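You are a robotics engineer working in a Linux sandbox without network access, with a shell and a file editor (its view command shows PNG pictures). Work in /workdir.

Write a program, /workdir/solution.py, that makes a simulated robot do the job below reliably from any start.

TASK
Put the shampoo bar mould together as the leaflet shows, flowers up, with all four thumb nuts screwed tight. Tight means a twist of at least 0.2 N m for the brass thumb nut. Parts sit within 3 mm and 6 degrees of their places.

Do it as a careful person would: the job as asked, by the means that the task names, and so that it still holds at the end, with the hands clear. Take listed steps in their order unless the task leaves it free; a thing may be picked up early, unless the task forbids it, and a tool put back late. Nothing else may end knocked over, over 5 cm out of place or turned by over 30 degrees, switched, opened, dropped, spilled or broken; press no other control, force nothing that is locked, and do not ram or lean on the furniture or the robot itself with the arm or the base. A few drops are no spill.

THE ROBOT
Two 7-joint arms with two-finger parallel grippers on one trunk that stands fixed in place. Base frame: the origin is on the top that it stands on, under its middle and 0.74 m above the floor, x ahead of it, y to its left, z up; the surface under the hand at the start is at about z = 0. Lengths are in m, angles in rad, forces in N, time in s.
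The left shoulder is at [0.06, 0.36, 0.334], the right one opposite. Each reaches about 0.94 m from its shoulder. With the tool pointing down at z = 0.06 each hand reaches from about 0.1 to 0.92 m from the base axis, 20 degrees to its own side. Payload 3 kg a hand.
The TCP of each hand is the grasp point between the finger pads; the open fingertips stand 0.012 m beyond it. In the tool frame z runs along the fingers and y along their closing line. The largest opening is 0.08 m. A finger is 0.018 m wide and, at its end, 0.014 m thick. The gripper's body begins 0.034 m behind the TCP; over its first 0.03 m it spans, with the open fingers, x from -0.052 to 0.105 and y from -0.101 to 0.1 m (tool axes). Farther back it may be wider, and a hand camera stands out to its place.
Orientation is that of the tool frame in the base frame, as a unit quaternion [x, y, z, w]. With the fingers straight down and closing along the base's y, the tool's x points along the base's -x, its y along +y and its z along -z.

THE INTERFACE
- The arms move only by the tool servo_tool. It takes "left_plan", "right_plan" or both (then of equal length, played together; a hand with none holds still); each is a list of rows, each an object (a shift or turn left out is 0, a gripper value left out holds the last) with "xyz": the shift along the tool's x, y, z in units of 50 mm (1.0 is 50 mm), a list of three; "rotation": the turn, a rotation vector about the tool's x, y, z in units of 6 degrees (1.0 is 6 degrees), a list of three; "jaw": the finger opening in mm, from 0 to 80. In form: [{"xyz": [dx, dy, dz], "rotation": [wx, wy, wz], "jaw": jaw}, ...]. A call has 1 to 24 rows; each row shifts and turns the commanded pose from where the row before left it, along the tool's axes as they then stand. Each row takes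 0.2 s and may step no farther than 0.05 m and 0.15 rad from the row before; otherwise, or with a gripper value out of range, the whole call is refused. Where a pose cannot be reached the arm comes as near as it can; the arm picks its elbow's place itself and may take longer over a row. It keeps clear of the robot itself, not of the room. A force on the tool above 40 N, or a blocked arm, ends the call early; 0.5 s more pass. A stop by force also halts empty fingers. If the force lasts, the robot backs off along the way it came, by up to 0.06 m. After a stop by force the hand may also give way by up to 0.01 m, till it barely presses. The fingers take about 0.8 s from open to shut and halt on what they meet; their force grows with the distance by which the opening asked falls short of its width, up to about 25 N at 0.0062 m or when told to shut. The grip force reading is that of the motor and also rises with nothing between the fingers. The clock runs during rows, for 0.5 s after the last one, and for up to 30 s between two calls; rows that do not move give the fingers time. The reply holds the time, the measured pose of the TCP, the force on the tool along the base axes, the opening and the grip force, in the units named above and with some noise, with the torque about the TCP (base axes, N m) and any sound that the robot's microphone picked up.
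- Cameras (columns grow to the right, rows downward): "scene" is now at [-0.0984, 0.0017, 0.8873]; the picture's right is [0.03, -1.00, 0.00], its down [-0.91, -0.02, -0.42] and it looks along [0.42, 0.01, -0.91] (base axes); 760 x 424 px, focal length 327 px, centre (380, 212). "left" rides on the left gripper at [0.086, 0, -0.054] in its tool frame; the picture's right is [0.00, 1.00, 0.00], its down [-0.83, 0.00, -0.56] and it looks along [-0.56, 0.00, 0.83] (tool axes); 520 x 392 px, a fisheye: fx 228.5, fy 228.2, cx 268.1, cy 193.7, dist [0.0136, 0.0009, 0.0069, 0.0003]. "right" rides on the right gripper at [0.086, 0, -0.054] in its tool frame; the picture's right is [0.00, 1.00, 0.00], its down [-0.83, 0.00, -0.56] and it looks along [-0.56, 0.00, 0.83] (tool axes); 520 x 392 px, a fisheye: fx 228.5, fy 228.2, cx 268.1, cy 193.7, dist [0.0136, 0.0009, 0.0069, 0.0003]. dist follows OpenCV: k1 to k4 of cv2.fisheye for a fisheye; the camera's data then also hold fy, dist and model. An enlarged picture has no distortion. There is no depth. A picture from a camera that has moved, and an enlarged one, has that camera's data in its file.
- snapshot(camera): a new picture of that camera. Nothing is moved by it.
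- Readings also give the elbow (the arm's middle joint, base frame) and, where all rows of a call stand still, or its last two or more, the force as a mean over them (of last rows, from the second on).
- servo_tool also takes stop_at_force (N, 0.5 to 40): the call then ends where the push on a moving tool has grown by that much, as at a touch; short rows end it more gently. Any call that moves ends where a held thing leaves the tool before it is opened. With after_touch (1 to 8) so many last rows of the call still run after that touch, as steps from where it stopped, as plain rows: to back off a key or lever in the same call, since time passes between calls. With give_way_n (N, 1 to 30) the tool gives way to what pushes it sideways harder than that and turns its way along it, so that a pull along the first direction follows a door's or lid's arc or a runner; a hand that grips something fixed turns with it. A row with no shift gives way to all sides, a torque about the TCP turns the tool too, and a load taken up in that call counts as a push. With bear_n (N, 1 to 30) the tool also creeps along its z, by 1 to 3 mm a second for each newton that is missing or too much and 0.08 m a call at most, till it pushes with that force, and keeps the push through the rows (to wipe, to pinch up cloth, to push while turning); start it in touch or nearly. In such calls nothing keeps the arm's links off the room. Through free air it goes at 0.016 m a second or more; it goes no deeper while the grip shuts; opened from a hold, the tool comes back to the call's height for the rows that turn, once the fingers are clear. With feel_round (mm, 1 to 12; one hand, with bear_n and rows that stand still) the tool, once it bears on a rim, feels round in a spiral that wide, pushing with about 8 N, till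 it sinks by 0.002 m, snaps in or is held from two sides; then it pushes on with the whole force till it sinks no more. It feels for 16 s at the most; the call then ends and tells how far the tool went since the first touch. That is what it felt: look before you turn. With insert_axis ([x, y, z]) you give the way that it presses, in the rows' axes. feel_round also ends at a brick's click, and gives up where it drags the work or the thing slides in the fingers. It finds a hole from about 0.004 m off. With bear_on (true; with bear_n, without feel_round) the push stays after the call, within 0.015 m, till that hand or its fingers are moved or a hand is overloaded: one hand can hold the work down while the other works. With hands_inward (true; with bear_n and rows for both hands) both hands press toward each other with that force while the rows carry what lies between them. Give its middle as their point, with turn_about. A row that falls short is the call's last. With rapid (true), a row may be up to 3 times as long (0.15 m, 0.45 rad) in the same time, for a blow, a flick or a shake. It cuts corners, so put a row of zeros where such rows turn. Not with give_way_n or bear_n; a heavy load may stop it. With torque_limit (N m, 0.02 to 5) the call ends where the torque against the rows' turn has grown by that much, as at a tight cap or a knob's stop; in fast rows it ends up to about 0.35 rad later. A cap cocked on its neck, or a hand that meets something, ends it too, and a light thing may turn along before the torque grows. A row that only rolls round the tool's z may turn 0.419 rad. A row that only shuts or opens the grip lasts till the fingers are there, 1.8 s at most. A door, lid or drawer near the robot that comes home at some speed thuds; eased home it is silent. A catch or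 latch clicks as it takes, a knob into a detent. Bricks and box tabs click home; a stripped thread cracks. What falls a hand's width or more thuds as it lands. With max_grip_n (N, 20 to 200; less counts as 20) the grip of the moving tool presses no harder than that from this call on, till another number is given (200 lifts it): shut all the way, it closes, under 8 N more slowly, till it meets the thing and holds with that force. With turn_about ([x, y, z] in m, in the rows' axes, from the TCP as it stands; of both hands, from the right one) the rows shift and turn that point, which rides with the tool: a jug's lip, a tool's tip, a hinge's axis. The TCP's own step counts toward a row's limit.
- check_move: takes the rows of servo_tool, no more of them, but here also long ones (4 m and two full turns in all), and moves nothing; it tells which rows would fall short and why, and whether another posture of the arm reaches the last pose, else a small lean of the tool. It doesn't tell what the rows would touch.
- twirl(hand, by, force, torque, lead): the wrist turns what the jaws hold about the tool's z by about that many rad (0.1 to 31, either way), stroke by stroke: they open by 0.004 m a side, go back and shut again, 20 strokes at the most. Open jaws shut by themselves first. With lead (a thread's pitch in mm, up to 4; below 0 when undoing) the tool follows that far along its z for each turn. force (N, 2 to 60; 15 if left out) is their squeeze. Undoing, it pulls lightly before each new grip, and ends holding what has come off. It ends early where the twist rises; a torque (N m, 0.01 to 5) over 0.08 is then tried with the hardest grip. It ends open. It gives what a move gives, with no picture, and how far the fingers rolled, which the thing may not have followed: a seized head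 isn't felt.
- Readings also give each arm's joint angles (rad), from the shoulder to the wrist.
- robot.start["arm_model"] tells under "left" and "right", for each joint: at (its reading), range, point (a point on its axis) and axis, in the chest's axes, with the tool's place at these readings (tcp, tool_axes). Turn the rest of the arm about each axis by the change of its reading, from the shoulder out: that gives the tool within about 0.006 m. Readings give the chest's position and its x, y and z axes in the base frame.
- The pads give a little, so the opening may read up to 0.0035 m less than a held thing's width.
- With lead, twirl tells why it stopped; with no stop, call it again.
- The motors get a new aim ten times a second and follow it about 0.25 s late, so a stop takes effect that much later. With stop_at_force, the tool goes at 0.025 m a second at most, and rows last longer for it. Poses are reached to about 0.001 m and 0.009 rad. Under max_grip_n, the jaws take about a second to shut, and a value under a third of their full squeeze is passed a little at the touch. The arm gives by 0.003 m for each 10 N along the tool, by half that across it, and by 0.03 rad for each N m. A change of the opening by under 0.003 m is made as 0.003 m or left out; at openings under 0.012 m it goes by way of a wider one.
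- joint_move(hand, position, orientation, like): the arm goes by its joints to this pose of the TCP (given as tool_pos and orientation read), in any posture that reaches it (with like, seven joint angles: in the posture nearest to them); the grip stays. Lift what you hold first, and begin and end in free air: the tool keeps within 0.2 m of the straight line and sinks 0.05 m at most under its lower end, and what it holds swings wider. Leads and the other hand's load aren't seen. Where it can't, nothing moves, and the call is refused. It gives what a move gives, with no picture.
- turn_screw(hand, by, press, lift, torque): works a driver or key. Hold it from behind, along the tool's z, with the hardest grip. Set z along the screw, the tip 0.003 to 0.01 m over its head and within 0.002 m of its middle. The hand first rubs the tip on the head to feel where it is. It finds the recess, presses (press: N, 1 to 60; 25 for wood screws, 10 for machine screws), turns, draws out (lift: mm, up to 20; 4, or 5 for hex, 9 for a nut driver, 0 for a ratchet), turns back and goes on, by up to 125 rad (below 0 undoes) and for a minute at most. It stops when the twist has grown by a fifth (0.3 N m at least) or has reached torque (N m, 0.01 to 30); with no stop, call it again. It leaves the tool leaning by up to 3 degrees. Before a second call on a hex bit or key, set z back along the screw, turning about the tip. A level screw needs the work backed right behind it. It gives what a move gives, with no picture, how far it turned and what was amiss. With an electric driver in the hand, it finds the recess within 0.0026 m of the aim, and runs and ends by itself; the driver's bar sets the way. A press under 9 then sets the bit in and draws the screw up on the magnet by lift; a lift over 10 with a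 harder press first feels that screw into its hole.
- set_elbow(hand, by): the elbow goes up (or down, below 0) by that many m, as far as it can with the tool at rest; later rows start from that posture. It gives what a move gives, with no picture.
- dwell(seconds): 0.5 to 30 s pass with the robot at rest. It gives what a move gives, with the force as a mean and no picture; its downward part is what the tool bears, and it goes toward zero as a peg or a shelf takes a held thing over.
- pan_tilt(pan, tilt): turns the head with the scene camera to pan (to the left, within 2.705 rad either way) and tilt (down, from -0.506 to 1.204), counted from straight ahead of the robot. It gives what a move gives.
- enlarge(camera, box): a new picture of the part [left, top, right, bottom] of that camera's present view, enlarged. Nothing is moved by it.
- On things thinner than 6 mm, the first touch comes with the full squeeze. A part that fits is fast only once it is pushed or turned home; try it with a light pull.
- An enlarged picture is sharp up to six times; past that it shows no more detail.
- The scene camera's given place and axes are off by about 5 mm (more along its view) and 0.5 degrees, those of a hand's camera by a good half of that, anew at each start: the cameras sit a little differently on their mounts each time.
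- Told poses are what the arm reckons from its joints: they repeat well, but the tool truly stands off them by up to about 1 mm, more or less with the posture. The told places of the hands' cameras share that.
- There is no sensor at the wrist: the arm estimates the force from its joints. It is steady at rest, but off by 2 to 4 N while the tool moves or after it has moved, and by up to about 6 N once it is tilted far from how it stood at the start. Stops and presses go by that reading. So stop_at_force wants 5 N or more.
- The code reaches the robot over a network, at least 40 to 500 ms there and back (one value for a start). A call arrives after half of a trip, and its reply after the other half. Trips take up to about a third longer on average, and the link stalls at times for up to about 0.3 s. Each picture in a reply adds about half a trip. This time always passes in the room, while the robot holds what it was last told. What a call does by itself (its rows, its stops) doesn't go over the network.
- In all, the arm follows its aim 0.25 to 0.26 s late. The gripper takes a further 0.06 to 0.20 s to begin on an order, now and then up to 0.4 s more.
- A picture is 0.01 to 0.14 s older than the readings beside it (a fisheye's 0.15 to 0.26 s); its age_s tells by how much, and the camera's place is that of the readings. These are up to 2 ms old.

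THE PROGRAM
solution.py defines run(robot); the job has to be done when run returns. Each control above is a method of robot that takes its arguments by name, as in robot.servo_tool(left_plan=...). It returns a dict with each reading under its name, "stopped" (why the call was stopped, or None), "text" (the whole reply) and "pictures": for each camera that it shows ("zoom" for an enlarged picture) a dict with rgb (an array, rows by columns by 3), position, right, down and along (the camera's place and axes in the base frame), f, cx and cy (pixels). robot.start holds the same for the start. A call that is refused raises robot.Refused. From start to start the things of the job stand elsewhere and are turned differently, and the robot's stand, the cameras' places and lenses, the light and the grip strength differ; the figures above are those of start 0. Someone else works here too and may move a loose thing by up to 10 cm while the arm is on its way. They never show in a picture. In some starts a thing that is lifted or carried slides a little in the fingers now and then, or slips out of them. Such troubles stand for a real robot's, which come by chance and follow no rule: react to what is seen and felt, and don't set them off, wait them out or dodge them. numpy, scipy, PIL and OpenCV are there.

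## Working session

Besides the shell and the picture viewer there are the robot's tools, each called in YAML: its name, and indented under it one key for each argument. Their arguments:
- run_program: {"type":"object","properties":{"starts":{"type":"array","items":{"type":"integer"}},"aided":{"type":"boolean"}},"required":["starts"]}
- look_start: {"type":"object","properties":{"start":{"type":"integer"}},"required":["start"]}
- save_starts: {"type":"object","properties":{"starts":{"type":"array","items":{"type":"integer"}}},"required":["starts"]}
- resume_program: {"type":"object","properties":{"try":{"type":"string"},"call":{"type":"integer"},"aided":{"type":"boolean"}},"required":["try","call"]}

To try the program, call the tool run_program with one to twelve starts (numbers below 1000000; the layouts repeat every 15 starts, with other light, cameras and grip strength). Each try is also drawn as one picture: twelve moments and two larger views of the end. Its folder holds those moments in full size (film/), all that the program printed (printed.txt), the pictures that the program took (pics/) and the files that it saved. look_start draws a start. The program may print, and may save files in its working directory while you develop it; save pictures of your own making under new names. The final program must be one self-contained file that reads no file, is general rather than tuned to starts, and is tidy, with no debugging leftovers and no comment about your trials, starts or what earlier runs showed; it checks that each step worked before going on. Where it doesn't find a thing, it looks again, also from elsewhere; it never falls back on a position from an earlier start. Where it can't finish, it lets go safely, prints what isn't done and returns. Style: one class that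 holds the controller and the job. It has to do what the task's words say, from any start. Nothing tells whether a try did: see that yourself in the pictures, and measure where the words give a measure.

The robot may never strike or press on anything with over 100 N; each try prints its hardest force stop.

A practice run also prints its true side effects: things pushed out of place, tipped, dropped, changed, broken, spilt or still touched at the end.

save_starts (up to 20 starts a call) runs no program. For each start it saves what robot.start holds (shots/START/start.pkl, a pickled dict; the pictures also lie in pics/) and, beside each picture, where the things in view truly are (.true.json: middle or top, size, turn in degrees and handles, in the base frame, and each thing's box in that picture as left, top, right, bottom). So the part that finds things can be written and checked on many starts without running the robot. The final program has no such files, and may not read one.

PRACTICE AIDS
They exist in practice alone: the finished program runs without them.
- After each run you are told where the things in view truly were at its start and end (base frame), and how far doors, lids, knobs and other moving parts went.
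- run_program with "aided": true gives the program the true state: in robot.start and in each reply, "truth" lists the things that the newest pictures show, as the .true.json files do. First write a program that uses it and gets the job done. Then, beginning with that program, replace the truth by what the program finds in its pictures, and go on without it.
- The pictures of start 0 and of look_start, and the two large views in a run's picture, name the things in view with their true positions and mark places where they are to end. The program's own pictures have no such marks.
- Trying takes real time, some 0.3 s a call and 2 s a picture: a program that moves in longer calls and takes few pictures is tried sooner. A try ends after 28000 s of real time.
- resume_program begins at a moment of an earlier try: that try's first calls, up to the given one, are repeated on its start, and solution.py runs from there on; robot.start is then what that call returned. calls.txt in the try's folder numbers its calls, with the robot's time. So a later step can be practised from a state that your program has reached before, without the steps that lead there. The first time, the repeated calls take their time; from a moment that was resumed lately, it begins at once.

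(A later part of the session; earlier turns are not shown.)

```bash
cd /workdir && sed -n 1636,2009p solution.py
```

```text
            self.refused = []
            raise RuntimeError("no hand has room to turn a thumb nut")
        return min(sweeps, key=lambda sweep: sweep.cost)

    # ------------------------------------------------------------ handling

    def holding(self, part):
        size = SHAPES[part.kind].size
        return max(size[:2].min() - 4.5 * MM, 0.5 * MM) < self.opening(part.hand) < size[1] + 2 * MM

    def check_grip(self):
        if not self.holding(self.held):
            raise RuntimeError(f"the {self.held.kind} isn't in the fingers")

    def check_there(self, part, there):
        """Strike out a loose part that isn't at its place, and see that it isn't found there again."""
        if not there:
            self.loose = [lying for lying in self.loose if lying is not part]
            self.mistaken.append(part)
            raise RuntimeError(f"the {part.kind} isn't where it was")

    def close_in(self, plan):
        """Bring the open fingers near the part, looking until it stays where it is seen."""
        hand, part, pick = plan.hand, plan.part, plan.pick
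        self.travel(hand, pick.hover)
        self.reach(hand, pick.hover, jaw=pick.opening + 8 * MM, rest=1)
        for look in range(4):
            view = self.look(hand)
            seen = self.measure_loose(view, part, 2 if look else 5, steady=look > 0)
            if self.lies_otherwise(view, part):
                return None
            self.check_there(part, seen)
            for lying in () if look else self.loose:
                if lying is not part and gap(boxes_of(lying), boxes_of(part), 0.05) < 0.05:
                    self.measure_loose(view, lying, 3, steady=True)
            pick = self.pick_up(hand, part, plan.grip, self.obstacles(hand, part))
            if not pick:
                return None
            near = shifted(pick.tool, NEAR * pick.way)
            if apart(near, self.arms[hand].aim, 0.05) < 2 * MM:
                return pick
            self.reach(hand, near, step=0.015, jaw=pick.opening, rest=1)
        raise RuntimeError(f"the {part.kind} doesn't stay in its place")

    def take(self, plan):
        """Grip the part and lift it. Tells whether the plan still held at a close look."""
        hand, part, pick = plan.hand, plan.part, self.close_in(plan)
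        if not pick:
            return False
        self.reach(hand, pick.tool, step=0.005, stop_at_force=8)
        self.servo(hand, [jaw_row(0)])
        self.check_there(part, self.opening(hand) > 0.5 * MM)
        self.loose = [lying for lying in self.loose if lying is not part]
        self.vacated = joined([self.vacated] + [cheek for cheek in self.holders
                                                if gap(cheek[None], boxes_of(part)) < 8 * MM])
        self.held = in_hand(part.kind, hand, plan.grip.pose, part.pose)
        self.check_grip()
        self.reach(hand, shifted(pick.tool, 0.015 * pick.way), step=0.005, stop_at_force=15)
        self.reach(hand, pick.hover)
        self.check_grip()
        return True

    def release(self, hand, opening):
        self.servo(hand, [jaw_row(opening)])
        self.held = None
        self.reach(hand, shifted(self.arms[hand].aim, HOVER * UP), step=0.025, rest=1)

    def stage(self, plan):
        """Set the held part down on the free spot that the plan names."""
        hand, kind = plan.hand, self.held.kind
        self.travel(hand, plan.put.hover)
        self.reach(hand, shifted(plan.put.tool, 0.04 * UP), rest=1)
        self.check_grip()
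        self.measure_held(self.look(hand))
        tool = plan.goal @ inverse(self.held.pose)
        self.reach(hand, shifted(tool, 0.012 * UP), step=0.02)
        self.slide(hand, shifted(tool, -0.5 * MM * UP), step=0.004, stop_at_force=6)
        self.loose.append(at_rest(kind, plan.goal))
        self.release(hand, plan.put.opening)

    def back_away(self, hand, opening):
        """Open the fingers, draw them straight back from the other hand and park the arm."""
        self.servo(hand, [jaw_row(opening)])
        self.slide(hand, self.arms[hand].aim @ BACKED_OFF, step=0.025)
        self.set_joints(hand, REST)

    def hand_over(self, plan):
        """Set a fallen part upright by passing it to the other hand."""
        giver, taker, kind = plan.hand, other(plan.hand), self.held.kind
        meeting = self.plan_meeting(giver, kind, plan.grip.pose)
        taken = in_hand(proper(kind), taker, meeting.grip, np.eye(4))
        self.rise(giver)
        self.swing(giver, meeting.offered)
        self.check_grip()
        if not self.measure_held(self.look(giver)):
            raise RuntimeError(f"the {kind} isn't seen in the hand")
        take = self.tool(giver) @ self.held.pose @ SHAPES[kind].upright @ meeting.grip
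        try:
            self.set_joints(taker, meeting.waiting)
            self.reach(taker, take @ frame([0, 0, -0.045]), jaw=SHAPES[taken.kind].size[1] + 2 * PLAY, rest=2)
            self.reach(taker, take, step=0.004, stop_at_force=8)
            self.servo(taker, [jaw_row(0)])
            if not self.holding(taken):
                raise RuntimeError(f"the other hand doesn't get hold of the {kind}")
            self.held, self.working = taken, taker
        finally:
            empty = other(self.held.hand)
            self.back_away(empty, self.opening(empty) + 2 * PLAY)
        self.check_grip()

    def measure_fitting(self, hand, doubt):
        self.check_grip()
        view = self.look(hand)
        self.measure_base(hand, view, doubt)
        if not self.measure_held(view):
            raise RuntimeError(f"the {self.held.kind} isn't seen in the hand")

    def line_up(self, hand, seat, goal):
        """Hold the part just over its guides, looking again until it needs no correction."""
        for look in range(4):
            put = self.set_down(hand, seat.kind, self.base @ goal, inverse(self.held.pose),
                                self.obstacles(hand), seat.drop)
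            if not put:
                raise RuntimeError(f"the {seat.kind} can't be fitted as it is held")
            put.ready = shifted(put.tool, (seat.entry - put.height + 7 * MM) * UP)
            if look == 3 or look and apart(put.ready, self.arms[hand].aim, 0.1) < 2.5 * MM:
                return put
            self.reach(hand, put.ready, rest=1)
            if apart(self.tool(hand), put.ready, 0) > 1.8 * MM:
                self.arms[hand].aim = self.tool(hand)
            self.measure_fitting(hand, 1)

    def left_to_go(self, hand, seat):
        """How much deeper the held part has to go before it may be let go."""
        self.measure_fitting(hand, 1)
        return self.proud(seat, self.tool(hand) @ self.held.pose) - seat.drop - 1.5 * MM

    def push_in(self, hand, seat, tool):
        """Lower the hand to a pose, once more and harder if the part stops just short of it."""
        for force in (8, 13):
            self.slide(hand, tool, step=0.002, stop_at_force=force)
            left = self.left_to_go(hand, seat)
            if not 0 < left < 2 * MM:
                break
        return left <= 0

    def steer_in(self, hand, seat):
        """Slide a nut from its rod's tip toward the middle under a light push, until it sinks."""
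        for _ in range(3):
            miss = (self.base @ seat.pose - self.tool(hand) @ self.held.pose)[:3, 3] * [1, 1, 0]
            shift = (miss + 0.7 * MM * unit(miss)) @ self.tool(hand)[:3, :3]
            self.servo(hand, still_rows(2) + [{"xyz": (shift / 4 / 0.05).tolist()}] * 4 + still_rows(2),
                       bear_n=8)
            self.arms[hand].aim = self.tool(hand)
            if self.left_to_go(hand, seat) <= 0:
                return True
        return False

    def lower(self, plan, seat):
        """Lower the held part until its guides have it, a hair aside each time that it is blocked."""
        hand, goal = plan.hand, inverse(self.base) @ plan.goal
        self.travel(hand, shifted(plan.put.tool, seat.entry * UP))
        self.measure_fitting(hand, 4)
        for dither in DITHERS:
            put = self.line_up(hand, seat, goal)
            start, end = (nudged(shifted(pose, -depth * UP), dither, plan.goal[:3, :3], pose[:3, 3])
                          for pose, depth in ((put.ready, 3 * MM), (put.tool, (put.height == 0) * MM)))
            self.reach(hand, start)
            if self.push_in(hand, seat, end) or seat.kind == "thumb nut" and self.steer_in(hand, seat):
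                return put
            self.slide(hand, shifted(self.arms[hand].aim, (put.ready - self.tool(hand))[2, 3] * UP),
                       step=0.01)
        self.refused.append((hand, put.tool))
        self.held.troubles += 1
        raise RuntimeError(f"the {seat.kind} doesn't go in")

    def press_home(self, hand, seat, put, force):
        """Press on a part with the shut fingers. Gives how high over its seat they felt it."""
        clear = self.arms[hand].aim
        self.servo(hand, [jaw_row(0)])
        self.slide(hand, shifted(put.tool, -put.height * UP), step=0.005, stop_at_force=force)
        tips = corners(placed(fingers(0), inverse(self.base @ seat.pose) @ self.tool(hand)))
        self.reach(hand, clear, jaw=put.opening, rest=2)
        return tips[..., 2].min() - SHAPES[seat.kind].size[2]

    def insert(self, plan, seat):
        """Fit the held part and let go; if it sticks on its way down, press it home."""
        hand, put = plan.hand, self.lower(plan, seat)
        self.release(hand, put.opening)
        pose = self.measure_seated(hand, seat, 1)
        height = self.proud(seat, pose)
        for force in (10, 20):
            if height > seat.proud:
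                felt = self.press_home(hand, seat, put, force)
                pose = self.measure_seated(hand, seat, 1)
                height = np.clip(felt, self.proud(seat, pose) - 4 * MM, self.proud(seat, pose))
        if height > seat.proud + MM:
            self.loose.append(Record(kind=seat.kind, pose=pose))
            raise RuntimeError(f"the {seat.kind} doesn't sit in its place")
        self.fitted += 1

    # ------------------------------------------------------------ turning the nuts

    def nut_centre(self, seat):
        """Where the hand holds a nut on its rod: with the fingertips just clear of the bar."""
        return apply(self.base @ seat.pose, (FINGERTIP + 3 * MM) * UP)

    def straddle(self, seat):
        """Bring the open fingers round a nut on its rod. Gives the sweep that they can make."""
        sweep = self.plan_turning(seat)
        hover = frame(self.nut_centre(seat) + 0.035 * UP, sweep.yaw) @ DOWNWARD
        self.travel(sweep.hand, hover)
        self.reach(sweep.hand, hover, jaw=NUT_OPENING, rest=1)
        self.centre_on(sweep, seat, 3)
        return sweep

    def centre_on(self, sweep, seat, doubt):
        """Look at a nut on its rod and centre the hand on it. Gives its height over its seat."""
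        height = self.proud(seat, self.measure_seated(sweep.hand, seat, doubt))
        self.reach(sweep.hand, frame(self.nut_centre(seat), sweep.yaw) @ DOWNWARD, step=0.005,
                   stop_at_force=10)
        return height

    def stroke(self, hand, turning, returning):
        """Play the rows that turn a nut, open the fingers and play the rows that lead back."""
        if not self.servo(hand, turning + [jaw_row(NUT_OPENING)] + returning):
            self.servo(hand, [jaw_row(NUT_OPENING)])
            self.arms[hand].aim = self.tool(hand)
            raise RuntimeError("the hand was held up at a thumb nut")

    def run_down(self, sweep, seat):
        """Spin a nut down its rod to just over the bar, pressing a little to make the thread bite."""
        for _ in range(80 // sweep.steps):
            steps = int((self.centre_on(sweep, seat, 1) - SLACK) / THREAD_PITCH * 2 * np.pi / ROLL_STEP)
            if steps < 6:
                return
            for done in range(0, min(steps, 4 * sweep.steps), sweep.steps):
                count = min(sweep.steps, steps - done)
                self.stroke(sweep.hand, [jaw_row(0), {"xyz": [0, 0, 0.025]}] + roll_rows(count, ROLL_STEP),
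                            [{"xyz": [0, 0, -0.025]}] + roll_rows(count, -ROLL_STEP))
        raise RuntimeError("a thumb nut doesn't run down its rod")

    def twist(self, sweep):
        """Give a nut one slow stroke, and count it if the nut stalls at once with the twist asked for.

        The twist is felt only roughly, so the stroke then goes on, till the fingers slip on the nut.
        """
        hand, start, step = sweep.hand, self.arms[sweep.hand].aim, ROLL_STEP / 2
        self.servo(hand, [jaw_row(0)])
        if not self.holding(Record(kind="thumb nut", hand=hand)):
            self.servo(hand, [jaw_row(NUT_OPENING)])
            raise RuntimeError("the fingers don't get hold of a thumb nut")
        met = not self.servo(hand, roll_rows(2 * sweep.steps - 2, step), torque_limit=TIGHT)
        freely = wrap(heading(start) - heading(self.tool(hand)) - 2) + 2
        more = int(np.clip(round(2 * sweep.steps - freely / step), 1, 8))
        rolled = freely + more * step
        self.stalls = self.stalls + min(sweep.steps, 4) / 4 * (freely < 60 * DEG) if met else 0
        self.twisted += rolled
        count = int(rolled / ROLL_STEP) + 1
        self.stroke(hand, roll_rows(more, step), roll_rows(count, -rolled / count))
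        self.arms[hand].aim = self.tool(hand)

    def tighten(self, sweep, seat):
        """Turn a nut on by two turns at least, until it lies on the bar and has stalled several times."""
        for _ in range(120 // sweep.steps + 2):
            self.twist(sweep)
            if self.centre_on(sweep, seat, 1) < 2 * SLACK and self.stalls >= 3 and self.twisted > 4 * np.pi:
                self.stalls = self.twisted = 0
                return
        raise RuntimeError("a thumb nut doesn't get tight")

    def screw(self, seat, tight):
        sweep = self.straddle(seat)
        self.run_down(sweep, seat)
        if tight:
            self.tighten(sweep, seat)
        self.reach(sweep.hand, shifted(self.arms[sweep.hand].aim, HOVER * UP), step=0.025)

    # ------------------------------------------------------------ the job

    def set_up(self):
        """Find the room and the base, bring the three cameras to agree and find the parts."""
        self.call("pan_tilt", pan=0.0, tilt=1.15)
        self.head_error, self.base, self.loose = np.eye(4), None, []
        sight = self.head_sight()
        self.room = find_room(sight)
        self.find_base(sight)
        seen = fit(sight.views, self.mould(), self.base, spread(3, 6, 0.5, 0.5)).pose
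        for hand in HANDS:
            self.calibrate(hand)
        self.head_error = seen @ inverse(self.base)
        sight = self.head_sight()
        self.room = find_room(sight)
        self.survey(sight)
        self.holders = joined(holder_boxes(part) for part in self.loose if "divider" in part.kind)

    def fill(self, seat):
        """Fit a part to the seat, moving it first if it can't be fitted from where or how it lies."""
        for move in range(9):
            plan, fits = self.choose(seat) or self.reconsider(seat)
            if not self.held and not self.take(plan):
                self.refused += [(plan.hand, plan.pick.tool)] * (move > 1)
                continue
            if not fits:
                self.stage(plan)
            elif fallen(self.held.kind):
                self.hand_over(plan)
            else:
                self.insert(plan, seat)
                return
        raise RuntimeError(f"there is no room to grip the {seat.kind}")

    def recover(self):
        """Withdraw the hand and find out how things stand."""
        if self.held and self.holding(self.held):
            self.held.troubles += 1
        elif self.held or self.working and self.reading[self.working + "_grip_force"] > 5:
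            self.held = None
            self.servo(self.working, [jaw_row(self.opening(self.working) + 6 * MM)])
        if self.loose or self.fitted:
            self.survey(self.head_sight(), ON_THEIR_SIDES | ON_EDGE)

    def persist(self, step):
        """Try a step until it works. Gives what went wrong last if it never does."""
        trouble = None
        for _ in range(ATTEMPTS):
            try:
                if trouble:
                    self.recover()
                step()
                return None
            except (RuntimeError, ValueError) as error:
                trouble = error
        return trouble

    def clear_away(self):
        """Set down what is still held and take both hands away."""
        if self.held:
            around = {hand: self.obstacles(hand) for hand in HANDS}
            plan = self.plan_staging(self.held, None, around)
            if plan:
                self.stage(plan)
        for hand in sorted(HANDS, key=lambda hand: hand != self.working):
            self.park(hand)

    def steps(self):
        """The leaflet's steps. A bar would tip if one nut pressed it before the other is down."""
        def fitting(seat):
            return f"fit a {seat.kind}", functools.partial(self.fill, seat)

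        def screwing(seat, tight):
            name = "tighten a thumb nut" if tight else "run down a thumb nut"
            return name, functools.partial(self.screw, seat, tight)

        steps = [("find the parts", self.set_up)] + [fitting(seat) for seat in SEATS[:-4]]
        for first, second in (SEATS[-4:-2], SEATS[-2:]):
            steps += [fitting(first), screwing(first, False), fitting(second), screwing(second, True),
                      screwing(first, True)]
        return steps

    def work(self):
        steps = self.steps()
        for index, (_, step) in enumerate(steps):
            trouble = self.persist(step)
            if trouble:
                print(f"Stopped, as {trouble}. Not done:", "; ".join(name for name, _ in steps[index:]))
                break
        trouble = self.persist(self.clear_away)
        if trouble:
            print(f"The hands aren't clear, as {trouble}.")


def run(robot):
    MouldAssembler(robot).work()
```

```bash
cd /workdir && cat tmp/nutlog.py; cat build.sh; cat tmp/mk.py; cat tmp/ed.py; ls src; ls runs/035_start202; cat NOTES* 2>/dev/null | head -80
```

```text
def tell(job, tag, hand):
    c = job.tool(hand)[:3, 3]
    n = min(truths("thumb nut"), key=lambda x: np.linalg.norm(x["centre"] - c), default=None)
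    b = min(truths("clamp bar"), key=lambda x: np.linalg.norm(x["centre"] - c), default=None)
    if n and b: log("##", "%s t %.0f nut %s %s %s bar %s %s base %s" % (tag, job.reading["time"], n["centre"], n["yaw"], n["foot_top_z"], b["tilt"], b["foot_top_z"], [x["yaw"] for x in truths("base")]))

class NutLogged(Logged):
    def tighten(self, sweep, seat):
        self.tightening = True
        try: super().tighten(sweep, seat)
        finally: self.tightening = False
    def centre_on(self, sweep, seat, doubt):
        height = super().centre_on(sweep, seat, doubt)
        if getattr(self, "tightening", False): tell(self, "stalls %.2f twisted %.0f" % (self.stalls, self.twisted / DEG), sweep.hand)
        return height
Job = NutLogged
#!/bin/bash
# build.sh log|final|extra.py [state.pkl]
cd /workdir
case $1 in
 log) cat src/[a-x]_*.py src/y_log.py > solution.py;;
 final) cat src/[a-x]_*.py > solution.py;;
 *) cat src/[a-x]_*.py src/y_log.py $1 > solution.py
    [ -n "$2" ] && python -c "
import base64,zlib,sys
print('BLOB = %r' % base64.b64encode(zlib.compress(open('$2','rb').read())).decode())" >> solution.py;;
esac
python -c "import ast;ast.parse(open('solution.py').read())" && wc -l solution.py
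# mk.py (run state call fitted laststep)... : a resume build that dispatches on the robot's time
import sys,glob,base64,zlib,subprocess
rows=[]
for spec in sys.argv[1:]:
    run,state,call,first,last,lost=spec.split(',')
    run=glob.glob('/workdir/runs/'+run+'*')[0]
    t=float(next(l for l in open(run+'/calls.txt') if l.split()[0]==call).split()[1])
    rows.append((t,base64.b64encode(zlib.compress(open(f'{run}/state{state}.pkl','rb').read())).decode(),int(first),int(last),lost))
open('/workdir/tmp/xr.py','w').write(open('/workdir/tmp/nutlog.py').read()+open('/workdir/tmp/xlib.py').read()+'\nCASES = %r\n'%rows+'''
MAX_MISHAPS = 5
def main(robot):
    t, blob, first, last, lost = min(CASES, key=lambda c: abs(c[0] - robot.start["time"]))
    job = revive(robot, blob)
    def work():
        job.held, job.refused, job.mistaken = None, [], []
        if lost == "flip":
            flip(job, SEATS[job.fitted])
            job.persist(job.recover)
        elif lost != "-":
            job.working = "left"
            job.loose = [p for p in job.loose if lost not in p.kind]
            job.persist(job.recover)
            if lost == "long div":
                for p in list(job.loose):
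                    try:
                        job.inspect(p); log("INSPECTED", p.kind, six(p.pose), versus(p.kind, p.pose))
                    except RuntimeError as e: log("INSPECT FAILED", e)
        for name, step in job.steps()[first:last + 1]:
            trouble = job.persist(step)
            print(name, trouble)
            if trouble: break
    return job, work
''')
subprocess.run(['/workdir/build.sh','tmp/xr.py'])
def sub(f,a,b):
    s=open(f).read(); assert s.count(a)==1,(f,a,s.count(a)); open(f,'w').write(s.replace(a,b))
M='/workdir/src/m_job.py'
a_geometry.py
b_shapes.py
c_edges.py
d_search.py
e_arm.py
m_job.py
y_log.py
calls.txt
film
film.png
pics
printed.txt
solution.py
```

```bash
cd /workdir && ls runs | head -150 | tr '\n' ' '; echo; ls runs/033_start183; grep -h "stalls" runs/033_start183/printed.txt | cut -c1-220 | head -60
```

```text
002_start1 003_start0 004_start12 005_start12 007_start12 008_start12 009_start12 010_start12 011_start1 012_start1 012_start16 012_start31 013_start0 013_start1 013_start13 013_start16 013_start2 013_start3 013_start5 013_start9 014_start106 014_start107 014_start108 014_start109 014_start111 014_start112 014_start113 014_start114 014_start115 014_start116 014_start117 014_start119 015_start0 016_start0 017_start0 018_start120 018_start121 018_start122 018_start124 018_start126 018_start128 018_start129 018_start134 019_start135 019_start136 019_start138 019_start139 019_start141 019_start143 019_start144 019_start149 020_start0 021_start135 022_start150 022_start152 022_start155 022_start156 022_start157 022_start158 022_start159 022_start160 022_start161 022_start162 022_start163 022_start164 023_start150 024_start150 025_start161 026_start165 026_start166 026_start167 026_start168 026_start169 026_start170 026_start171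 026_start172 026_start173 026_start175 026_start177 026_start178 027_start172 028_start167 029_start177 030_start177 031_start167 032_start167 033_start181 033_start182 033_start183 033_start184 033_start186 033_start187 033_start188 033_start189 033_start191 033_start192 033_start193 033_start194 034_start182 035_start195 035_start196 035_start197 035_start198 035_start199 035_start200 035_start201 035_start202 035_start203 035_start204 035_start205 035_start206 
calls.txt
film
film.png
fits.pkl
log.txt
pics
printed.txt
solution.py
state027.pkl
state047.pkl
state068.pkl
state199.pkl
state227.pkl
state248.pkl
state270.pkl
state295.pkl
state317.pkl
state338.pkl
state377.pkl
state403.pkl
state434.pkl
state454.pkl
state512.pkl
state558.pkl
state597.pkl
state621.pkl
state640.pkl
state675.pkl
state725.pkl
state787.pkl
state789.pkl
v001.pkl
v002.pkl
v003.pkl
v004.pkl
v005.pkl
v006.pkl
v007.pkl
v008.pkl
v009.pkl
v010.pkl
v011.pkl
v012.pkl
v013.pkl
v014.pkl
v015.pkl
v016.pkl
v017.pkl
v018.pkl
v019.pkl
v020.pkl
v021.pkl
v022.pkl
v023.pkl
v024.pkl
v025.pkl
v026.pkl
v027.pkl
v028.pkl
v029.pkl
v030.pkl
v031.pkl
v032.pkl
v033.pkl
v034.pkl
v035.pkl
v036.pkl
v037.pkl
v038.pkl
v039.pkl
v040.pkl
v041.pkl
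v042.pkl
v043.pkl
v044.pkl
v045.pkl
v046.pkl
v047.pkl
v048.pkl
v049.pkl
v050.pkl
v051.pkl
v052.pkl
v053.pkl
v054.pkl
v055.pkl
v056.pkl
v057.pkl
v058.pkl
v059.pkl
v060.pkl
v061.pkl
v062.pkl
v063.pkl
v064.pkl
v065.pkl
v066.pkl
v067.pkl
v068.pkl
v069.pkl
v070.pkl
v071.pkl
v072.pkl
v073.pkl
v074.pkl
v075.pkl
v076.pkl
v077.pkl
v078.pkl
v079.pkl
v080.pkl
v081.pkl
v082.pkl
v083.pkl
v084.pkl
v085.pkl
v086.pkl
v087.pkl
v088.pkl
v089.pkl
v090.pkl
v091.pkl
v092.pkl
v093.pkl
v094.pkl
v095.pkl
v096.pkl
v097.pkl
v098.pkl
v099.pkl
v100.pkl
v101.pkl
v102.pkl
v103.pkl
v104.pkl
v105.pkl
v106.pkl
v107.pkl
v108.pkl
v109.pkl
v110.pkl
v111.pkl
v112.pkl
v113.pkl
v114.pkl
v115.pkl
v116.pkl
v117.pkl
v118.pkl
v119.pkl
v120.pkl
v121.pkl
v122.pkl
v123.pkl
v124.pkl
v125.pkl
v126.pkl
v127.pkl
v128.pkl
v129.pkl
v130.pkl
v131.pkl
v132.pkl
v133.pkl
v134.pkl
v135.pkl
v136.pkl
v137.pkl
v138.pkl
v139.pkl
v140.pkl
v141.pkl
v142.pkl
v143.pkl
v144.pkl
v145.pkl
v146.pkl
v147.pkl
v148.pkl
v149.pkl
v150.pkl
v151.pkl
v152.pkl
v153.pkl
v154.pkl
v155.pkl
v156.pkl
v157.pkl
v158.pkl
v159.pkl
v160.pkl
v161.pkl
v162.pkl
v163.pkl
v164.pkl
v165.pkl
v166.pkl
v167.pkl
v168.pkl
v169.pkl
v170.pkl
v171.pkl
v172.pkl
v173.pkl
v174.pkl
v175.pkl
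v176.pkl
v177.pkl
v178.pkl
v179.pkl
v180.pkl
v181.pkl
v182.pkl
v183.pkl
v184.pkl
v185.pkl
v186.pkl
v187.pkl
v188.pkl
v189.pkl
v190.pkl
v191.pkl
v192.pkl
v193.pkl
v194.pkl
v195.pkl
v196.pkl
v197.pkl
v198.pkl
v199.pkl
v200.pkl
v201.pkl
v202.pkl
v203.pkl
v204.pkl
v205.pkl
v206.pkl
v207.pkl
v208.pkl
v209.pkl
v210.pkl
v211.pkl
v212.pkl
v213.pkl
v214.pkl
v215.pkl
v216.pkl
v217.pkl
v218.pkl
```

```bash
cd /workdir && cat runs/035_start202/printed.txt | cut -c1-250 | head -80; tail -60 runs/035_start202/calls.txt | cut -c1-200; sed -n 1600,1640p solution.py
```

```text
554 904.5 s snapshot
555 907.1 s servo_tool
556 907.2 s snapshot
557 908.3 s servo_tool
558 909.3 s servo_tool
559 910.2 s servo_tool
560 913.8 s servo_tool
561 913.8 s snapshot
562 915.5 s servo_tool
563 916.6 s servo_tool
564 917.9 s servo_tool
565 921.4 s servo_tool
566 921.5 s snapshot
567 923.1 s servo_tool
568 924.0 s servo_tool
569 924.9 s servo_tool
570 928.5 s servo_tool
571 928.5 s snapshot
572 930.1 s servo_tool
573 931.0 s servo_tool
574 932.9 s servo_tool
575 936.6 s servo_tool
576 936.7 s snapshot
577 937.7 s servo_tool
578 938.8 s servo_tool
579 939.9 s servo_tool
580 941.4 s joint_move
581 942.6 s servo_tool
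582 942.6 s snapshot
583 945.2 s servo_tool
584 945.3 s snapshot
585 947.1 s servo_tool
586 948.0 s servo_tool
587 954.4 s servo_tool
588 958.0 s servo_tool
589 958.0 s snapshot
590 959.2 s servo_tool
591 960.1 s servo_tool
592 964.1 s servo_tool
593 968.5 s servo_tool
594 968.5 s snapshot
595 969.7 s servo_tool
596 970.6 s servo_tool
597 971.8 s servo_tool
598 975.4 s servo_tool
599 975.5 s snapshot
600 976.5 s servo_tool
601 977.5 s servo_tool
602 978.4 s servo_tool
603 981.9 s servo_tool
604 982.0 s snapshot
605 983.0 s servo_tool
606 984.0 s servo_tool
607 985.4 s servo_tool
608 989.1 s servo_tool
609 989.1 s snapshot
610 990.2 s servo_tool
611 991.3 s servo_tool
612 992.3 s servo_tool
613 994.9 s joint_move
            plans = list(filter(None, (self.plan_fitting(part, seat, around) for part, around in scenes)))
            if plans:
                return min(plans, key=lambda plan: plan.cost), True
            for part, around in scenes:
                plan = (self.plan_staging(part, seat, around)
                        or part.kind in ON_EDGE and self.plan_staging(part, None, around))
                if plan:
                    return plan, False
        return None

    def reconsider(self, seat):
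        """Choose a move once more, after a closer look at the parts and with nothing ruled out."""
        self.refused, self.mistaken = [], []
        for part in () if self.held else self.parts_for(seat):
            self.inspect(part)
        choice = self.choose(seat)
        if not choice:
            raise RuntimeError(f"no {seat.kind} is found that can be taken")
        return choice

    def plan_turning(self, seat):
        """The hand that can sweep farthest round a nut, its first pose and how many steps it has."""
        centre, sweeps = self.nut_centre(seat), []
        for hand, arm in self.arms.items():
            obstacles, offset = self.obstacles(hand), centre - arm.points[1]
            middle = np.arctan2(offset[1], offset[0]) + arm.side * (arm.low[6] + arm.high[6]) / 2
            yaws = middle - ROLL_STEP * np.arange(-5, 6)
            ways = [None if self.was_refused(hand, tool)
                    else self.approach(hand, tool, UP, seat.kind, obstacles)
                    for tool in (frame(centre, yaw) @ DOWNWARD for yaw in yaws)]
            for _, run in itertools.groupby(zip(yaws, ways), key=lambda pair: pair[1] is None):
                run = [(yaw, way.cost) for yaw, way in run if way]
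                if len(run) > 2:
                    cost = max(cost for _, cost in run) - 3 * len(run) + 1.5 * (hand != self.working)
                    sweeps.append(Record(hand=hand, yaw=run[0][0], steps=len(run) - 1, cost=cost))
        if not sweeps:
            self.refused = []
            raise RuntimeError("no hand has room to turn a thumb nut")
        return min(sweeps, key=lambda sweep: sweep.cost)

    # ------------------------------------------------------------ handling
```

```bash
cd /workdir && for r in runs/033_start*; do echo "== $r"; grep -h "stalls" $r/log.txt | sed -E 's/.*stalls/stalls/' | awk '{print}' | sed -E 's/ +/ /g' | python3 -c "
import sys,re
out=[]
for l in sys.stdin:
    m=re.match(r'stalls (\S+) twisted (\S+) t (\S+) nut \[.*?\] (\S+) (\[.*?\]|\S+) bar .* base \[(.*?)\]',l)
    if m: out.append('%s/%s n%s b%s'%(m[1],m[2],m[4],m[6]))
    else: out.append('?'+l)
print(' | '.join(out))
"; done | cut -c1-1200; grep -h "stalls" runs/033_start183/log.txt | head -3
```

```text
== runs/033_start181
0.00/238 n0.0 b96.0 | 0.00/479 n135.0 b96.0 | 1.00/602 n130.0 b96.0 | 2.00/699 n128.0 b96.0 | 3.00/796 n126.0 b96.0 | 0.00/119 n-167.0 b96.0 | 0.00/238 n74.0 b96.0 | 0.00/358 n-34.0 b96.0 | 0.00/477 n-143.0 b96.0 | 0.00/595 n122.0 b96.0 | 1.00/691 n122.0 b96.0 | 2.00/790 n122.0 b96.0 | 3.00/886 n122.0 b96.0 | 0.00/238 n-67.0 b96.0 | 0.00/410 n122.0 b96.0 | 0.00/599 n35.0 b96.0 | 1.00/696 n34.0 b96.0 | 2.00/794 n32.0 b96.0 | 3.00/891 n31.0 b96.0 | 0.00/238 n-167.0 b96.0 | 0.00/476 n-45.0 b96.0 | 1.00/596 n-53.0 b96.0 | 2.00/697 n-53.0 b96.0 | 3.00/794 n-53.0 b96.0
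== runs/033_start182

== runs/033_start183
1.00/115 n-168.0 b-48.0 | 1.00/352 n-1.0 b-48.0 | 2.00/482 n-3.0 b-49.0 | 3.00/604 n-4.0 b-49.0 | 4.00/726 n-6.0 b-49.0 | 0.00/167 n-86.0 b-49.0 | 0.00/330 n119.0 b-49.0 | 1.00/429 n45.0 b-49.0 | 2.00/545 n22.0 b-50.0 | 3.00/648 n12.0 b-50.0 | 4.00/749 n12.0 b-50.0 | 0.00/238 n-46.0 b-50.0 | 0.00/476 n91.0 b-50.0 | 1.00/598 n82.0 b-50.0 | 2.00/723 n78.0 b-50.0 | 2.00/892 n74.0 b-50.0 | 3.00/989 n72.0 b-50.0 | 0.00/233 n2.0 b-50.0 | 1.00/337 n2.0 b-50.0 | 2.00/443 n2.0 b-50.0 | 0.00/681 n2.0 b-50.0 | 1.00/787 n2.0 b-50.0 | 2.00/891 n2.0 b-50.0 | 0.00/1129 n2.0 b-50.0 | 1.00/1236 n2.0 b-50.0 | 2.00/1343 n2.0 b-50.0 | 3.00/1445 n2.0 b-50.0
== runs/033_start184
0.00/238 n117.0 b163.0 | 0.00/476 n-119.0 b163.0 | 1.00/608 n160.0 b163.0 | 2.00/707 n157.0 b163.0 | 3.00/807 n155.0 b163.0 | 1.00/107 n-18.0 b163.0 | 0.00/345 n104.0 b163.0 | 1.00/466 n-14.0 b164.0 | 2.00/574 n-57.0 b163.0 | 3.00/672 n-57.0 b163.0 | 4.00/771 n-57.0 b163.0 | 0.00/238 n47.0 b164.0 | 0.00/477 n-153.0 b164.0 | 1.00/575 n-154.0 b164.0 | 2.00/690 n-155.0 b164.0 | 3.00/788 n-156.0 b164.0 | 0.00/220 n22.0 b164.0 | 0.00/403 n-88.0 b164.0 | 1.00/507 n-88.0 b163.0 | 2.00/610 n-88.0 b163.0 | 3.00/713 n-88.0 b163.0 | 4.00/816 n-88.0 b163.0
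== runs/033_start186
0.00/119 n-140.0 b168.0 | 1.00/225 n121.0 b168.0 | 0.00/344 n3.0 b168.0 | 0.00/463 n-73.0 b168.0 | 0.00/582 n-76.0 b168.0 | 1.00/695 n-78.0 b168.0 | 2.00/813 n-80.0 b168.0 | 3.00/932 n-82.0 b168.0 | 0.00/238 n-103.0 b168.0 | 0.00/405 n-173.0 b168.0 | 1.00/521 n-173.0 b168.0 | 2.00/618 n-173.0 b168.0 | 0.00/857 n-173.0 b168.0 | 1.00/977 n-173.0 b168.0 | 2.00/1091 n-173.0 b168.0 | 3.00/1207 n-173.0 b168.0 | 0.00/238 n-48.0 b167.0 | 0.00/479 n125.0 b167.0 | 1.00/576 n123.0 b167.0 | 2.00/672 n121.0 b167.0 | 3.00/802 n118.0 b167.0 | 0.00/238 n-93.0 b167.0 | 0.00/476 n44.0 b167.0 | 0.00/688 n-53.0 b167.0 | 1.00/794 n-53.0 b167.0 | 2.00/896 n-53.0 b167.0 | 3.00/1005 n-53.0 b167.0
== runs/033_start187
0.00/238 n-104.0 b18.0 | 0.00/476 n17.0 b18.0 | 0.00/658 n-77.0 b18.0 | 1.00/755 n-78.0 b18.0 | 2.00/851 n-80.0 b18.0 | 3.00/947 n-81.0 b18.0 | 0.00/238 n-166.0 b17.0 | 0.00/439 n0.0 b17.0 | 1.00/555 n0.0 b17.0 | 2.00/668 n0.0 b17.0 | 3.00/781 n0.0 b17.0 | 0.00/238 n59.0 b17.0 | 0.00/401 n2.0 b17.0 | 1.00/504 n0.0 b17.0 | 2.00/612 n-2.0 b17.0 | 3.00/720 n-3.0 b17.0 | 4.00/831 n-5.0 b17.0 | 1.00/116 n108.0 b17.0 | 0.00/354 n-132.0 b17.0 | 0.00/533 n167.0 b17.0 | 1.00/641 n167.0 b17.0 | 2.00/748 n167.0 b17.0 | 3.00/854 n166.0 b17.0
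== runs/033_start188
0.00/238 n-39.0 b-91.0 | 1.00/357 n-77.0 b-91.0 | 2.00/462 n-78.0 b-91.0 | 3.00/570 n-79.0 b-91.0 | 4.00/676 n-80.0 b-91.0 | 5.00/786 n-81.0 b-91.0 | 0.00/238 n149.0 b-91.0 | 1.00/356 n52.0 b-91.0 | 1.00/514 n35.0 b-91.0 | 2.00/636 n35.0 b-91.0 | 2.00/794 n35.0 b-91.0 | 2.00/1024 n35.0 b-91.0 | 3.00/1145 n34.0 b-92.0 | 0.00/238 n-17.0 b-91.0 | 0.00/476 n107.0 b-91.0 | 0.00/715 n-2.0 b-91.0 | 1.00/835 n-4.0 b-91.0 | 0.00/1072 n-9.0 b-91.0 | 1.00/1199 n-11.0 b-91.0 | 2.00/1296 n-12.0 b-91.0 | 3.00/1394 n-13.0 b-91.0 | 0.00/238 n-15.0 b-91.0 | 0.00/476 n109.0 b-91.0 | 1.00/593 n86.0 b-91.0 | 2.00/719 n86.0 b-91.0 | 3.00/816 n86.0 b-91.0
== runs/033_start189
0.00/238 n163.0 b1.0 | 0.00/474 n-21.0 b1.0 | 1.00/577 n-22.0 b1.0 | 2.00/681 n-24.0 b1.0 | 3.00/787 n-25.0 b1.0 | 1.00/129 n129.0 b1.0 | 1.00/365 n-85.0 b1.0 | 2.00/462 n-85.0 b1.0 | 3.00/591 n-85.0 b1.0 | 4.00/687 n-85.0 b1.0 | 5.00/785 n-85.0 b1.0 | 0.00/164 n12.0 b1.0 | 0.00/402 n135.0 b2.0 | 1.00/524 n92.0 b2.0 | 2.00/621 n91.0 b2.0 | 3.00/719 n90.0 b2.0 | 4.00/814 n89.0 b2.0 | 0.00/234 n13.0 b2.0 | 0.00/394 n-126.0 b2.0 | 1.00/505 n-161.0 b2.0 | 2.00/617 n-161.0 b2.0 | 3.00/728 n-161.0 b2.0
== runs/033_start191
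0.00/190 n27.0 b-7.0 | 0.00/383 n-151.0 b-7.0 | 1.00/482 n-170.0 b-7.0 | 2.00/580 n-175.0 b-7.0 | 3.00/682 n-179.0 b-7.0 | 4.00/788 n178.0 b-7.0 | 0.00/238 n-98.0 b-7.0 | 1.00/369 n142.0 b-7.0 | 2.00/495 n55.0 b-7.0 | 3.00/592 n54.0 b-7.0 | 4.00/689 n54.0 b-7.0 | 5.00/786 n54.0 b-7.0 | 1.00/140 n138.0 b-11.0 | 2.00/239 n137.0 b-11.0 | 3.00/336 n136.0 b-11.0 | 4.00/434 n135.0 b-11.0 | 5.00/532 n134.0 b-11.0 | 6.00/628 n133.0 b-11.0 | 7.00/724 n132.0 b-11.0 | 1.00/127 n70.0 b-11.0 | 2.00/245 n-46.0 b-11.0 | 3.00/363 n-106.0 b-11.0 | 4.00/462 n-106.0 b-11.0 | 5.00/558 n-106.0 b-11.0 | 6.00/654 n-106.0 b-11.0 | 7.00/751 n-106.0 b-11.0
== runs/033_start192
0.00/238 n114.0 b-90.0 | 0.00/476 n-114.0 b-90.0 | 1.00/572 n-137.0 b-91.0 | 2.00/675 n-139.0 b-91.0 | 3.00/781 n-142.0 b-91.0 | 0.00/237 n32.0 b-91.0 | 1.00/379 n-35.0 b-91.0 | 2.00/493 n-35.0 b-91.0 | 3.00/591 n-35.0 b-91.0 | 4.00/688 n-35.0 b-91.0 | 5.00/802 n-35.0 b-91.0 | 0.00/238 n-137.0 b-91.0 | 0.00/477 n-13.0 b-91.0 | 0.00/632 n-96.0 b-91.0 | 1.00/746 n-99.0 b-91.0 | 2.00/862 n-102.0 b-91.0 | 3.00/961 n-104.0 b-91.0 | 0.00/238 n51.0 b-91.0 | 0.00/475 n175.0 b-91.0 | 0.00/669 n30.0 b-91.0 | 1.00/766 n30.0 b-91.0 | 2.00/881 n31.0 b-91.0 | 3.00/978 n31.0 b-91.0
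== runs/033_start193
0.00/238 n-3.0 b-26.0 | 1.00/391 n-105.0 b-27.0 | 2.00/504 n-107.0 b-27.0 | 3.00/620 n-109.0 b-27.0 | 4.00/717 n-110.0 b-27.0 | 5.00/815 n-110.0 b-27.0 | 0.00/239 n-56.0 b-27.0 | 0.00/447 n-177.0 b-27.0 | 1.00/563 n-177.0 b-27.0 | 2.00/678 n-177.0 b-27.0 | 3.00/794 n-177.0 b-27.0 | 0.00/238 n-87.0 b-26.0 | 0.00/476 n36.0 b-26.0 | 1.00/590 n-2.0 b-26.0 | 2.00/694 n-5.0 b-26.0 | 3.00/803 n-7.0 b-26.0 | 0.00/238 n47.0 b-26.0 | 1.00/346 n-60.0 b-26.0 | 1.00/557 n143.0 b-26.0 | 2.00/653 n143.0 b-26.0 | 3.00/748 n143.0 b-26.0
== runs/033_start194
0.00/238 n15.0 b-163.0 | 1.00/368 n-109.0 b-163.0 | 1.00/570 n131.0 b-163.0 | 2.00/667 n128.0 b-163.0 | 3.00/766 n126.0 b-163.0 | 1.00/143 n-144.0 b-163.0 | 0.00/381 n-11.0 b-163.0 | 0.00/563 n-144.0 b-163.0 | 1.00/673 n-144.0 b-163.0 | 2.00/781 n-144.0 b-163.0 | 3.00/892 n-143.0 b-162.0 | 0.00/238 n137.0 b-161.0 | 0.00/419 n39.0 b-161.0 | 1.00/541 n38.0 b-161.0 | 2.00/654 n36.0 b-161.0 | 3.00/754 n35.0 b-161.0 | 0.00/238 n-82.0 b-161.0 | 0.00/469 n63.0 b-161.0 | 1.00/578 n63.0 b-161.0 | 2.00/678 n63.0 b-162.0 | 3.00/788 n63.0 b-162.0
## stalls 1.00 twisted 115 t 1060 nut [0.262, 0.268, 0.094] -168.0 [0.087, 0.101] bar 0 [0.074, 0.087] base [-48.0]
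## stalls 1.00 twisted 352 t 1074 nut [0.263, 0.268, 0.093] -1.0 [0.086, 0.1] bar 0 [0.074, 0.087] base [-48.0]
## stalls 2.00 twisted 482 t 1083 nut [0.263, 0.268, 0.093] -3.0 [0.086, 0.1] bar 0 [0.074, 0.087] base [-49.0]
```

```bash
cd /workdir && cat src/y_log.py | head -150; cat tmp/xlib.py | head -80
```

```text
# ================================================================ development only
import warnings; warnings.filterwarnings("ignore", "Gimbal")
import pickle, traceback, time as _time, sys, base64, zlib
np.set_printoptions(precision=1, suppress=True, linewidth=220)
LOG = open("log.txt", "w")
def log(*a):
    print(*a, file=LOG, flush=True)
def six(T): return np.r_[T[:3, 3] * 1000, np.degrees(Rotation.from_matrix(T[:3, :3]).as_euler("ZYX"))]
NAMES = {"mould base": "base", "brass thumb nut": "thumb nut"}
COUNT = Record(calls=0, views=0, fits=[], truth=None)
CAP = 1e9
MAX_MISHAPS = 12
QUIET = {"fit_mount"}
_make_view, _fit = make_view, fit
def make_view(picture):
    view = _make_view(picture)
    view.number = COUNT.views = COUNT.views + 1
    pickle.dump({**{k: v for k, v in picture.items() if k != "rgb"}, "jpg": cv2.imencode(".png", np.asarray(picture["rgb"]))[1], "truth": COUNT.truth}, open("v%03d.pkl" % view.number, "wb"))
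    return view
def kind_of(form): return next((k for k, v in SHAPES.items() if v.edges is form.edges), "?")
def truths(kind): return [x for x in COUNT.truth or () if NAMES.get(x["name"], x["name"]) == proper(kind)]
def versus(kind, pose):
    c, th = apply(pose, SHAPES[kind].middle + (0.0352 * UP if kind == "base" else 0)), truths(kind)
    if not th: return ""
    x = min(th, key=lambda x: np.linalg.norm(c - x["centre"]))
    return "truth-est %s yaw %.1f tilt %s" % ((x["centre"] - c) * 1000, wrap(x["yaw"] - heading(pose) / DEG, 180), x["tilt"])
def fit(views, members, pose, doubt, screens=(), axes=np.eye(3), rough=True):
    r = _fit(views, members, pose, doubt, screens, axes, rough)
    callers = [sys._getframe(k).f_code.co_name for k in (1, 2, 3)]
    if set(callers) & QUIET: return r
    kind = kind_of(members[0][0])
    COUNT.fits.append(dict(views=[(v.number, v.pose, v.screens) for v in views], members=[(kind_of(f), a) for f, a in members], pose=pose, doubt=doubt, screens=list(screens), axes=axes, rough=rough, result=r.pose))
    d = np.r_[axes.T @ (r.pose[:3, 3] - pose[:3, 3]) * 1000, np.degrees(axes.T @ turn_between(pose, r.pose))]
    who = next((c for c in callers if c not in ("fit_resting", "<genexpr>", "<listcomp>", "near")), "")
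    log("    fit#%d v%s %s %s %s d %s sup %.2f sure %.2f n %.0f" % (len(COUNT.fits) - 1, ",".join(str(v.number) for v in views), who, kind, six(r.pose), d, r.support, sureness(r), r.amount), versus(kind, r.pose))
    return r
class Quit(Exception): pass
STATE = "arms body head_error working held room base holders vacated loose fitted refused mistaken stalls twisted".split()

class Logged(MouldAssembler):
    mishaps = 0
    def call(self, control, **a):
        if self.reading["time"] > CAP: raise Quit("time cap")
        try:
            r = super().call(control, **a)
        except RuntimeError as e:
            COUNT.calls += 1
            log("  REFUSED", e, a if control == "joint_move" else ""); raise
        COUNT.calls += 1
        if r.get("truth") is not None and r.get("pictures"): COUNT.truth = r["truth"]
        h = a.get("hand") or next((h for h in HANDS if h + "_plan" in a), None)
        if h:
            extra = {k: v for k, v in a.items() if k not in ("hand", "position", "orientation", "like") and "plan" not in k}
            if "like" in a and np.abs(self.angles(h) - a["like"]).max() > 0.1: extra["unlike"] = (self.angles(h) - a["like"]).round(2).tolist()
            t = r["text"]
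            log("  %d %.1fs %s %s %s w %.1f F %s T %s %s %s" % (COUNT.calls, r["time"], control[:5], h[0], six(self.tool(h) @ DOWNWARD), self.opening(h) * 1000, np.array(r[h + "_contact_force"]), np.round(r[h + "_wrist_torque"], 2).tolist(), extra or "", "STOP " + r["stopped"][:110] if r["stopped"] else ""))
            odd = [l for l in t.split("\n") if l and not l.startswith(("left_", "right_", "time", "chest", "head", "truth", "right joints", "left joints", "hardest", "stops so", "stopped in"))]
            if odd: log("      |", " / ".join(odd)[:600])
        return r
    def take(self, plan):
        log("TAKE", plan.part.kind, six(plan.part.pose), plan.hand, "grip", six(plan.grip.pose @ DOWNWARD), *(("roll %.0f cost %.1f open %.0f/%.0f drop %.1f" % (plan.grip.roll / DEG, plan.cost, plan.pick.opening / MM, plan.put.opening / MM, plan.put.height / MM), "goal", six(plan.goal)) if hasattr(plan, "put") else ("to hand over",)))
        return super().take(plan)
    def lies_otherwise(self, view, part):
        r = super().lies_otherwise(view, part)
        if r: log("LIE", part.kind, six(part.pose), versus(part.kind, part.pose))
        return r
    def hand_over(self, plan):
        log("HANDOVER", self.held.kind, plan.hand)
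        super().hand_over(plan)
        log("HANDED", self.held.kind, six(inverse(self.held.pose) @ DOWNWARD))
    def survey(self, sight, *a):
        super().survey(sight, *a)
        log("SURVEY missing", [k for k in KINDS if self.missing(k)])
        for p in self.loose: log("     ", p.kind, six(p.pose), versus(p.kind, p.pose))
    def measure_seated(self, hand, seat, doubt):
        pose = super().measure_seated(hand, seat, doubt)
        log("    proud %.1f" % (self.proud(seat, pose) / MM))
        return pose
    def persist(self, step):
        name = getattr(step, "func", step).__name__
        kind = step.args[0].kind if hasattr(step, "args") else ""
        def logged():
            try:
                step()
            except RuntimeError as e:
                log("MISHAP", e, [(x["centre"], x["yaw"], x["tilt"]) for x in truths(kind)]); print("mishap at call", COUNT.calls, name, kind, ":", e)
                self.mishaps += 1
                if self.mishaps > MAX_MISHAPS: raise Quit("too many mishaps")
                raise
        t = _time.time()
        try:
            return super().persist(logged)
        finally:
            pickle.dump(COUNT.fits, open("fits.pkl", "wb"))
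            pickle.dump({k: getattr(self, k) for k in STATE}, open("state%03d.pkl" % COUNT.calls, "wb"))
            log("DONE", name, kind, "fitted", self.fitted, "call", COUNT.calls, "t %.0f real %.0f s" % (self.reading["time"], _time.time() - t))
    def recover(self):
        try:
            super().recover()
        except RuntimeError as e:
            log("RECOVERY FAILED", e); print("recovery failed at call", COUNT.calls, e); raise
    def calibrate(self, hand):
        super().calibrate(hand)
        log("MOUNT", hand, six(self.arms[hand].mount), six(self.base))

def revive(robot, blob, cls=None):
    job = (cls or Job).__new__(cls or Job)
    job.robot, job.reading = robot, robot.start
    job.stalls = job.twisted = 0
    job.mistaken = []
    vars(job).update(pickle.loads(zlib.decompress(base64.b64decode(blob))))
    if not hasattr(job, "vacated"):
        job.holders = joined(placed(blocks([(-8, 8, 2.5 * s, 9 * s, 0, 12) for s in (-1, 1)]), pose_of(b[6:].reshape(3, 3).T, b[:3] - 0.005 * UP)) for b in job.holders)
        job.vacated = job.holders[[gap(c[None], joined(boxes_of(p) for p in job.loose if p.kind == "short divider")) > 0.008 for c in job.holders]]
    if "left_tool_pos" not in job.reading: job.call("dwell", seconds=0.5)
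    for h in HANDS: job.arms[h].aim = job.tool(h)
    return job

def main(robot):
    job = Job(robot)
    return job, job.work

def run(robot):
    job, work = main(robot)
    try:
        work()
    except Quit as e:
        print("QUIT", e)
    except Exception:
        print(traceback.format_exc()[-900:])
    print("fitted", job.fitted, "calls", COUNT.calls, "views", COUNT.views, "time", job.reading["time"])
    pickle.dump(COUNT.fits, open("fits.pkl", "wb"))
Job = Logged

def topple(job, kind, lift, roll, home=False):
    part = next(p for p in job.loose if p.kind == kind)
    plan = job.plan_staging(part, None, {h: job.obstacles(h, part) for h in HANDS})
    assert job.take(plan)
    tool = shifted(plan.pick.tool if home else plan.put.tool, lift * UP)
    if not home: job.travel(plan.hand, plan.put.hover)
    job.reach(plan.hand, nudged(tool, np.r_[0, 0, 0, roll * DEG, 0, 0], tool[:3, :3], tool[:3, 3]), rest=1)
    job.servo(plan.hand, [jaw_row(0.06)])
    job.held = None
    job.reach(plan.hand, shifted(tool, 0.06 * UP))
    log("TOPPLED", kind); print("toppled", kind, "call", COUNT.calls)
    pickle.dump({k: getattr(job, k) for k in STATE}, open("state%03d.pkl" % COUNT.calls, "wb"))

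def flip(job, seat):
    part = next(p for p in job.loose if p.kind == seat.kind)
    part.kind = "fallen " + seat.kind
    keep = SHAPES[part.kind]
    SHAPES[part.kind] = changed(SHAPES[seat.kind], upright=keep.upright)
    job.lies_otherwise = lambda *a: False
    plan = job.plan_fitting(part, seat, {h: job.obstacles(h, part) for h in HANDS})
    try:
        assert job.take(plan)
        job.hand_over(plan)
    finally:
        SHAPES[part.kind] = keep
        del job.lies_otherwise
    job.held.kind = part.kind
    job.stage(job.plan_staging(job.held, None, {h: job.obstacles(h) for h in HANDS}))
    job.loose.pop()
    log("FLIPPED", seat.kind); print("flipped", seat.kind, "call", COUNT.calls)
    pickle.dump({k: getattr(job, k) for k in STATE}, open("state%03d.pkl" % COUNT.calls, "wb"))
```

```bash
cd /workdir && cat tmp/m3.py; ls runs/035_start202/pics | grep png | tail -32 | tr '\n' ' '; sed -n 505,560p runs/035_start202/calls.txt | tr '\n' ';'; cat runs/035_start202/pics/$(ls runs/035_start202/pics | grep json | tail -1)
```

```text
import sys,cv2,numpy as np,glob
ims=[]
for a in sys.argv[2:]:
    s,ns=a.split(':'); run=glob.glob(f'/workdir/runs/{sys.argv[1]}_start{s}')[0]
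    for n in ns.split(','):
        f=glob.glob(f'{run}/pics/{int(n):03d}_*.png')[0]; im=cv2.imread(f)
        if 'scene' in f: im=im[110:330,235:525]
        im=(255*(im/255.)**0.7).astype(np.uint8)
        im=cv2.resize(im,(400,302),interpolation=cv2.INTER_CUBIC); cv2.putText(im,s+' '+f.split('/')[-1][:-4],(4,18),0,0.6,(0,255,255),2); ims.append(im)
while len(ims)%4: ims.append(ims[0]*0)
cv2.imwrite('/workdir/tmp/m.png',np.vstack([np.hstack(ims[i:i+4]) for i in range(0,len(ims),4)]))
544_left.png 546_left.png 553_left.png 555_left.png 558_left.png 560_left.png 563_left.png 568_left.png 570_left.png 576_left.png 583_left.png 586_left.png 591_left.png 596_left.png 599_scene.png 600_zoom.png 601_zoom.png 602_zoom.png 603_zoom.png 606_left.png 608_left.png 613_left.png 618_left.png 623_left.png 628_left.png 634_left.png 637_left.png 642_left.png 647_left.png 652_left.png 657_left.png 662_left.png 505 796.4 s snapshot;506 797.7 s servo_tool;507 799.2 s servo_tool;508 799.3 s snapshot;509 801.8 s servo_tool;510 801.8 s snapshot;511 803.6 s servo_tool;512 804.9 s servo_tool;513 805.0 s snapshot;514 806.2 s servo_tool;515 809.7 s joint_move;516 810.9 s servo_tool;517 810.9 s snapshot;518 814.0 s servo_tool;519 814.1 s snapshot;520 815.6 s servo_tool;521 821.4 s servo_tool;522 827.5 s servo_tool;523 833.2 s servo_tool;524 839.0 s servo_tool;525 839.0 s snapshot;526 841.0 s servo_tool;527 847.1 s servo_tool;528 853.2 s servo_tool;529 859.0 s servo_tool;530 865.3 s servo_tool;531 865.4 s snapshot;532 867.0 s servo_tool;533 871.3 s servo_tool;534 871.3 s snapshot;535 872.9 s servo_tool;536 873.9 s servo_tool;537 877.6 s servo_tool;538 882.5 s servo_tool;539 882.6 s snapshot;540 884.5 s servo_tool;541 885.5 s servo_tool;542 886.3 s servo_tool;543 889.9 s servo_tool;544 889.9 s snapshot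;545 892.4 s servo_tool;546 895.4 s joint_move;547 895.5 s snapshot;548 895.6 s enlarge;549 895.7 s enlarge;550 895.8 s enlarge;551 896.0 s enlarge;552 903.3 s joint_move;553 904.4 s servo_tool;554 904.5 s snapshot;555 907.1 s servo_tool;556 907.2 s snapshot;557 908.3 s servo_tool;558 909.3 s servo_tool;559 910.2 s servo_tool;560 913.8 s servo_tool;{"position": [0.2429, 0.0192, 0.155], "right": [-0.4124, 0.9109, -0.002], "down": [0.7552, 0.3431, 0.5587], "along": [0.5096, 0.2289, -0.8295], "f": 228.5, "cx": 268.1, "cy": 193.7, "fy": 228.2, "dist": [0.0136, 0.0009, 0.0069, 0.0003], "model": "fisheye", "age_s": 0.191}
```

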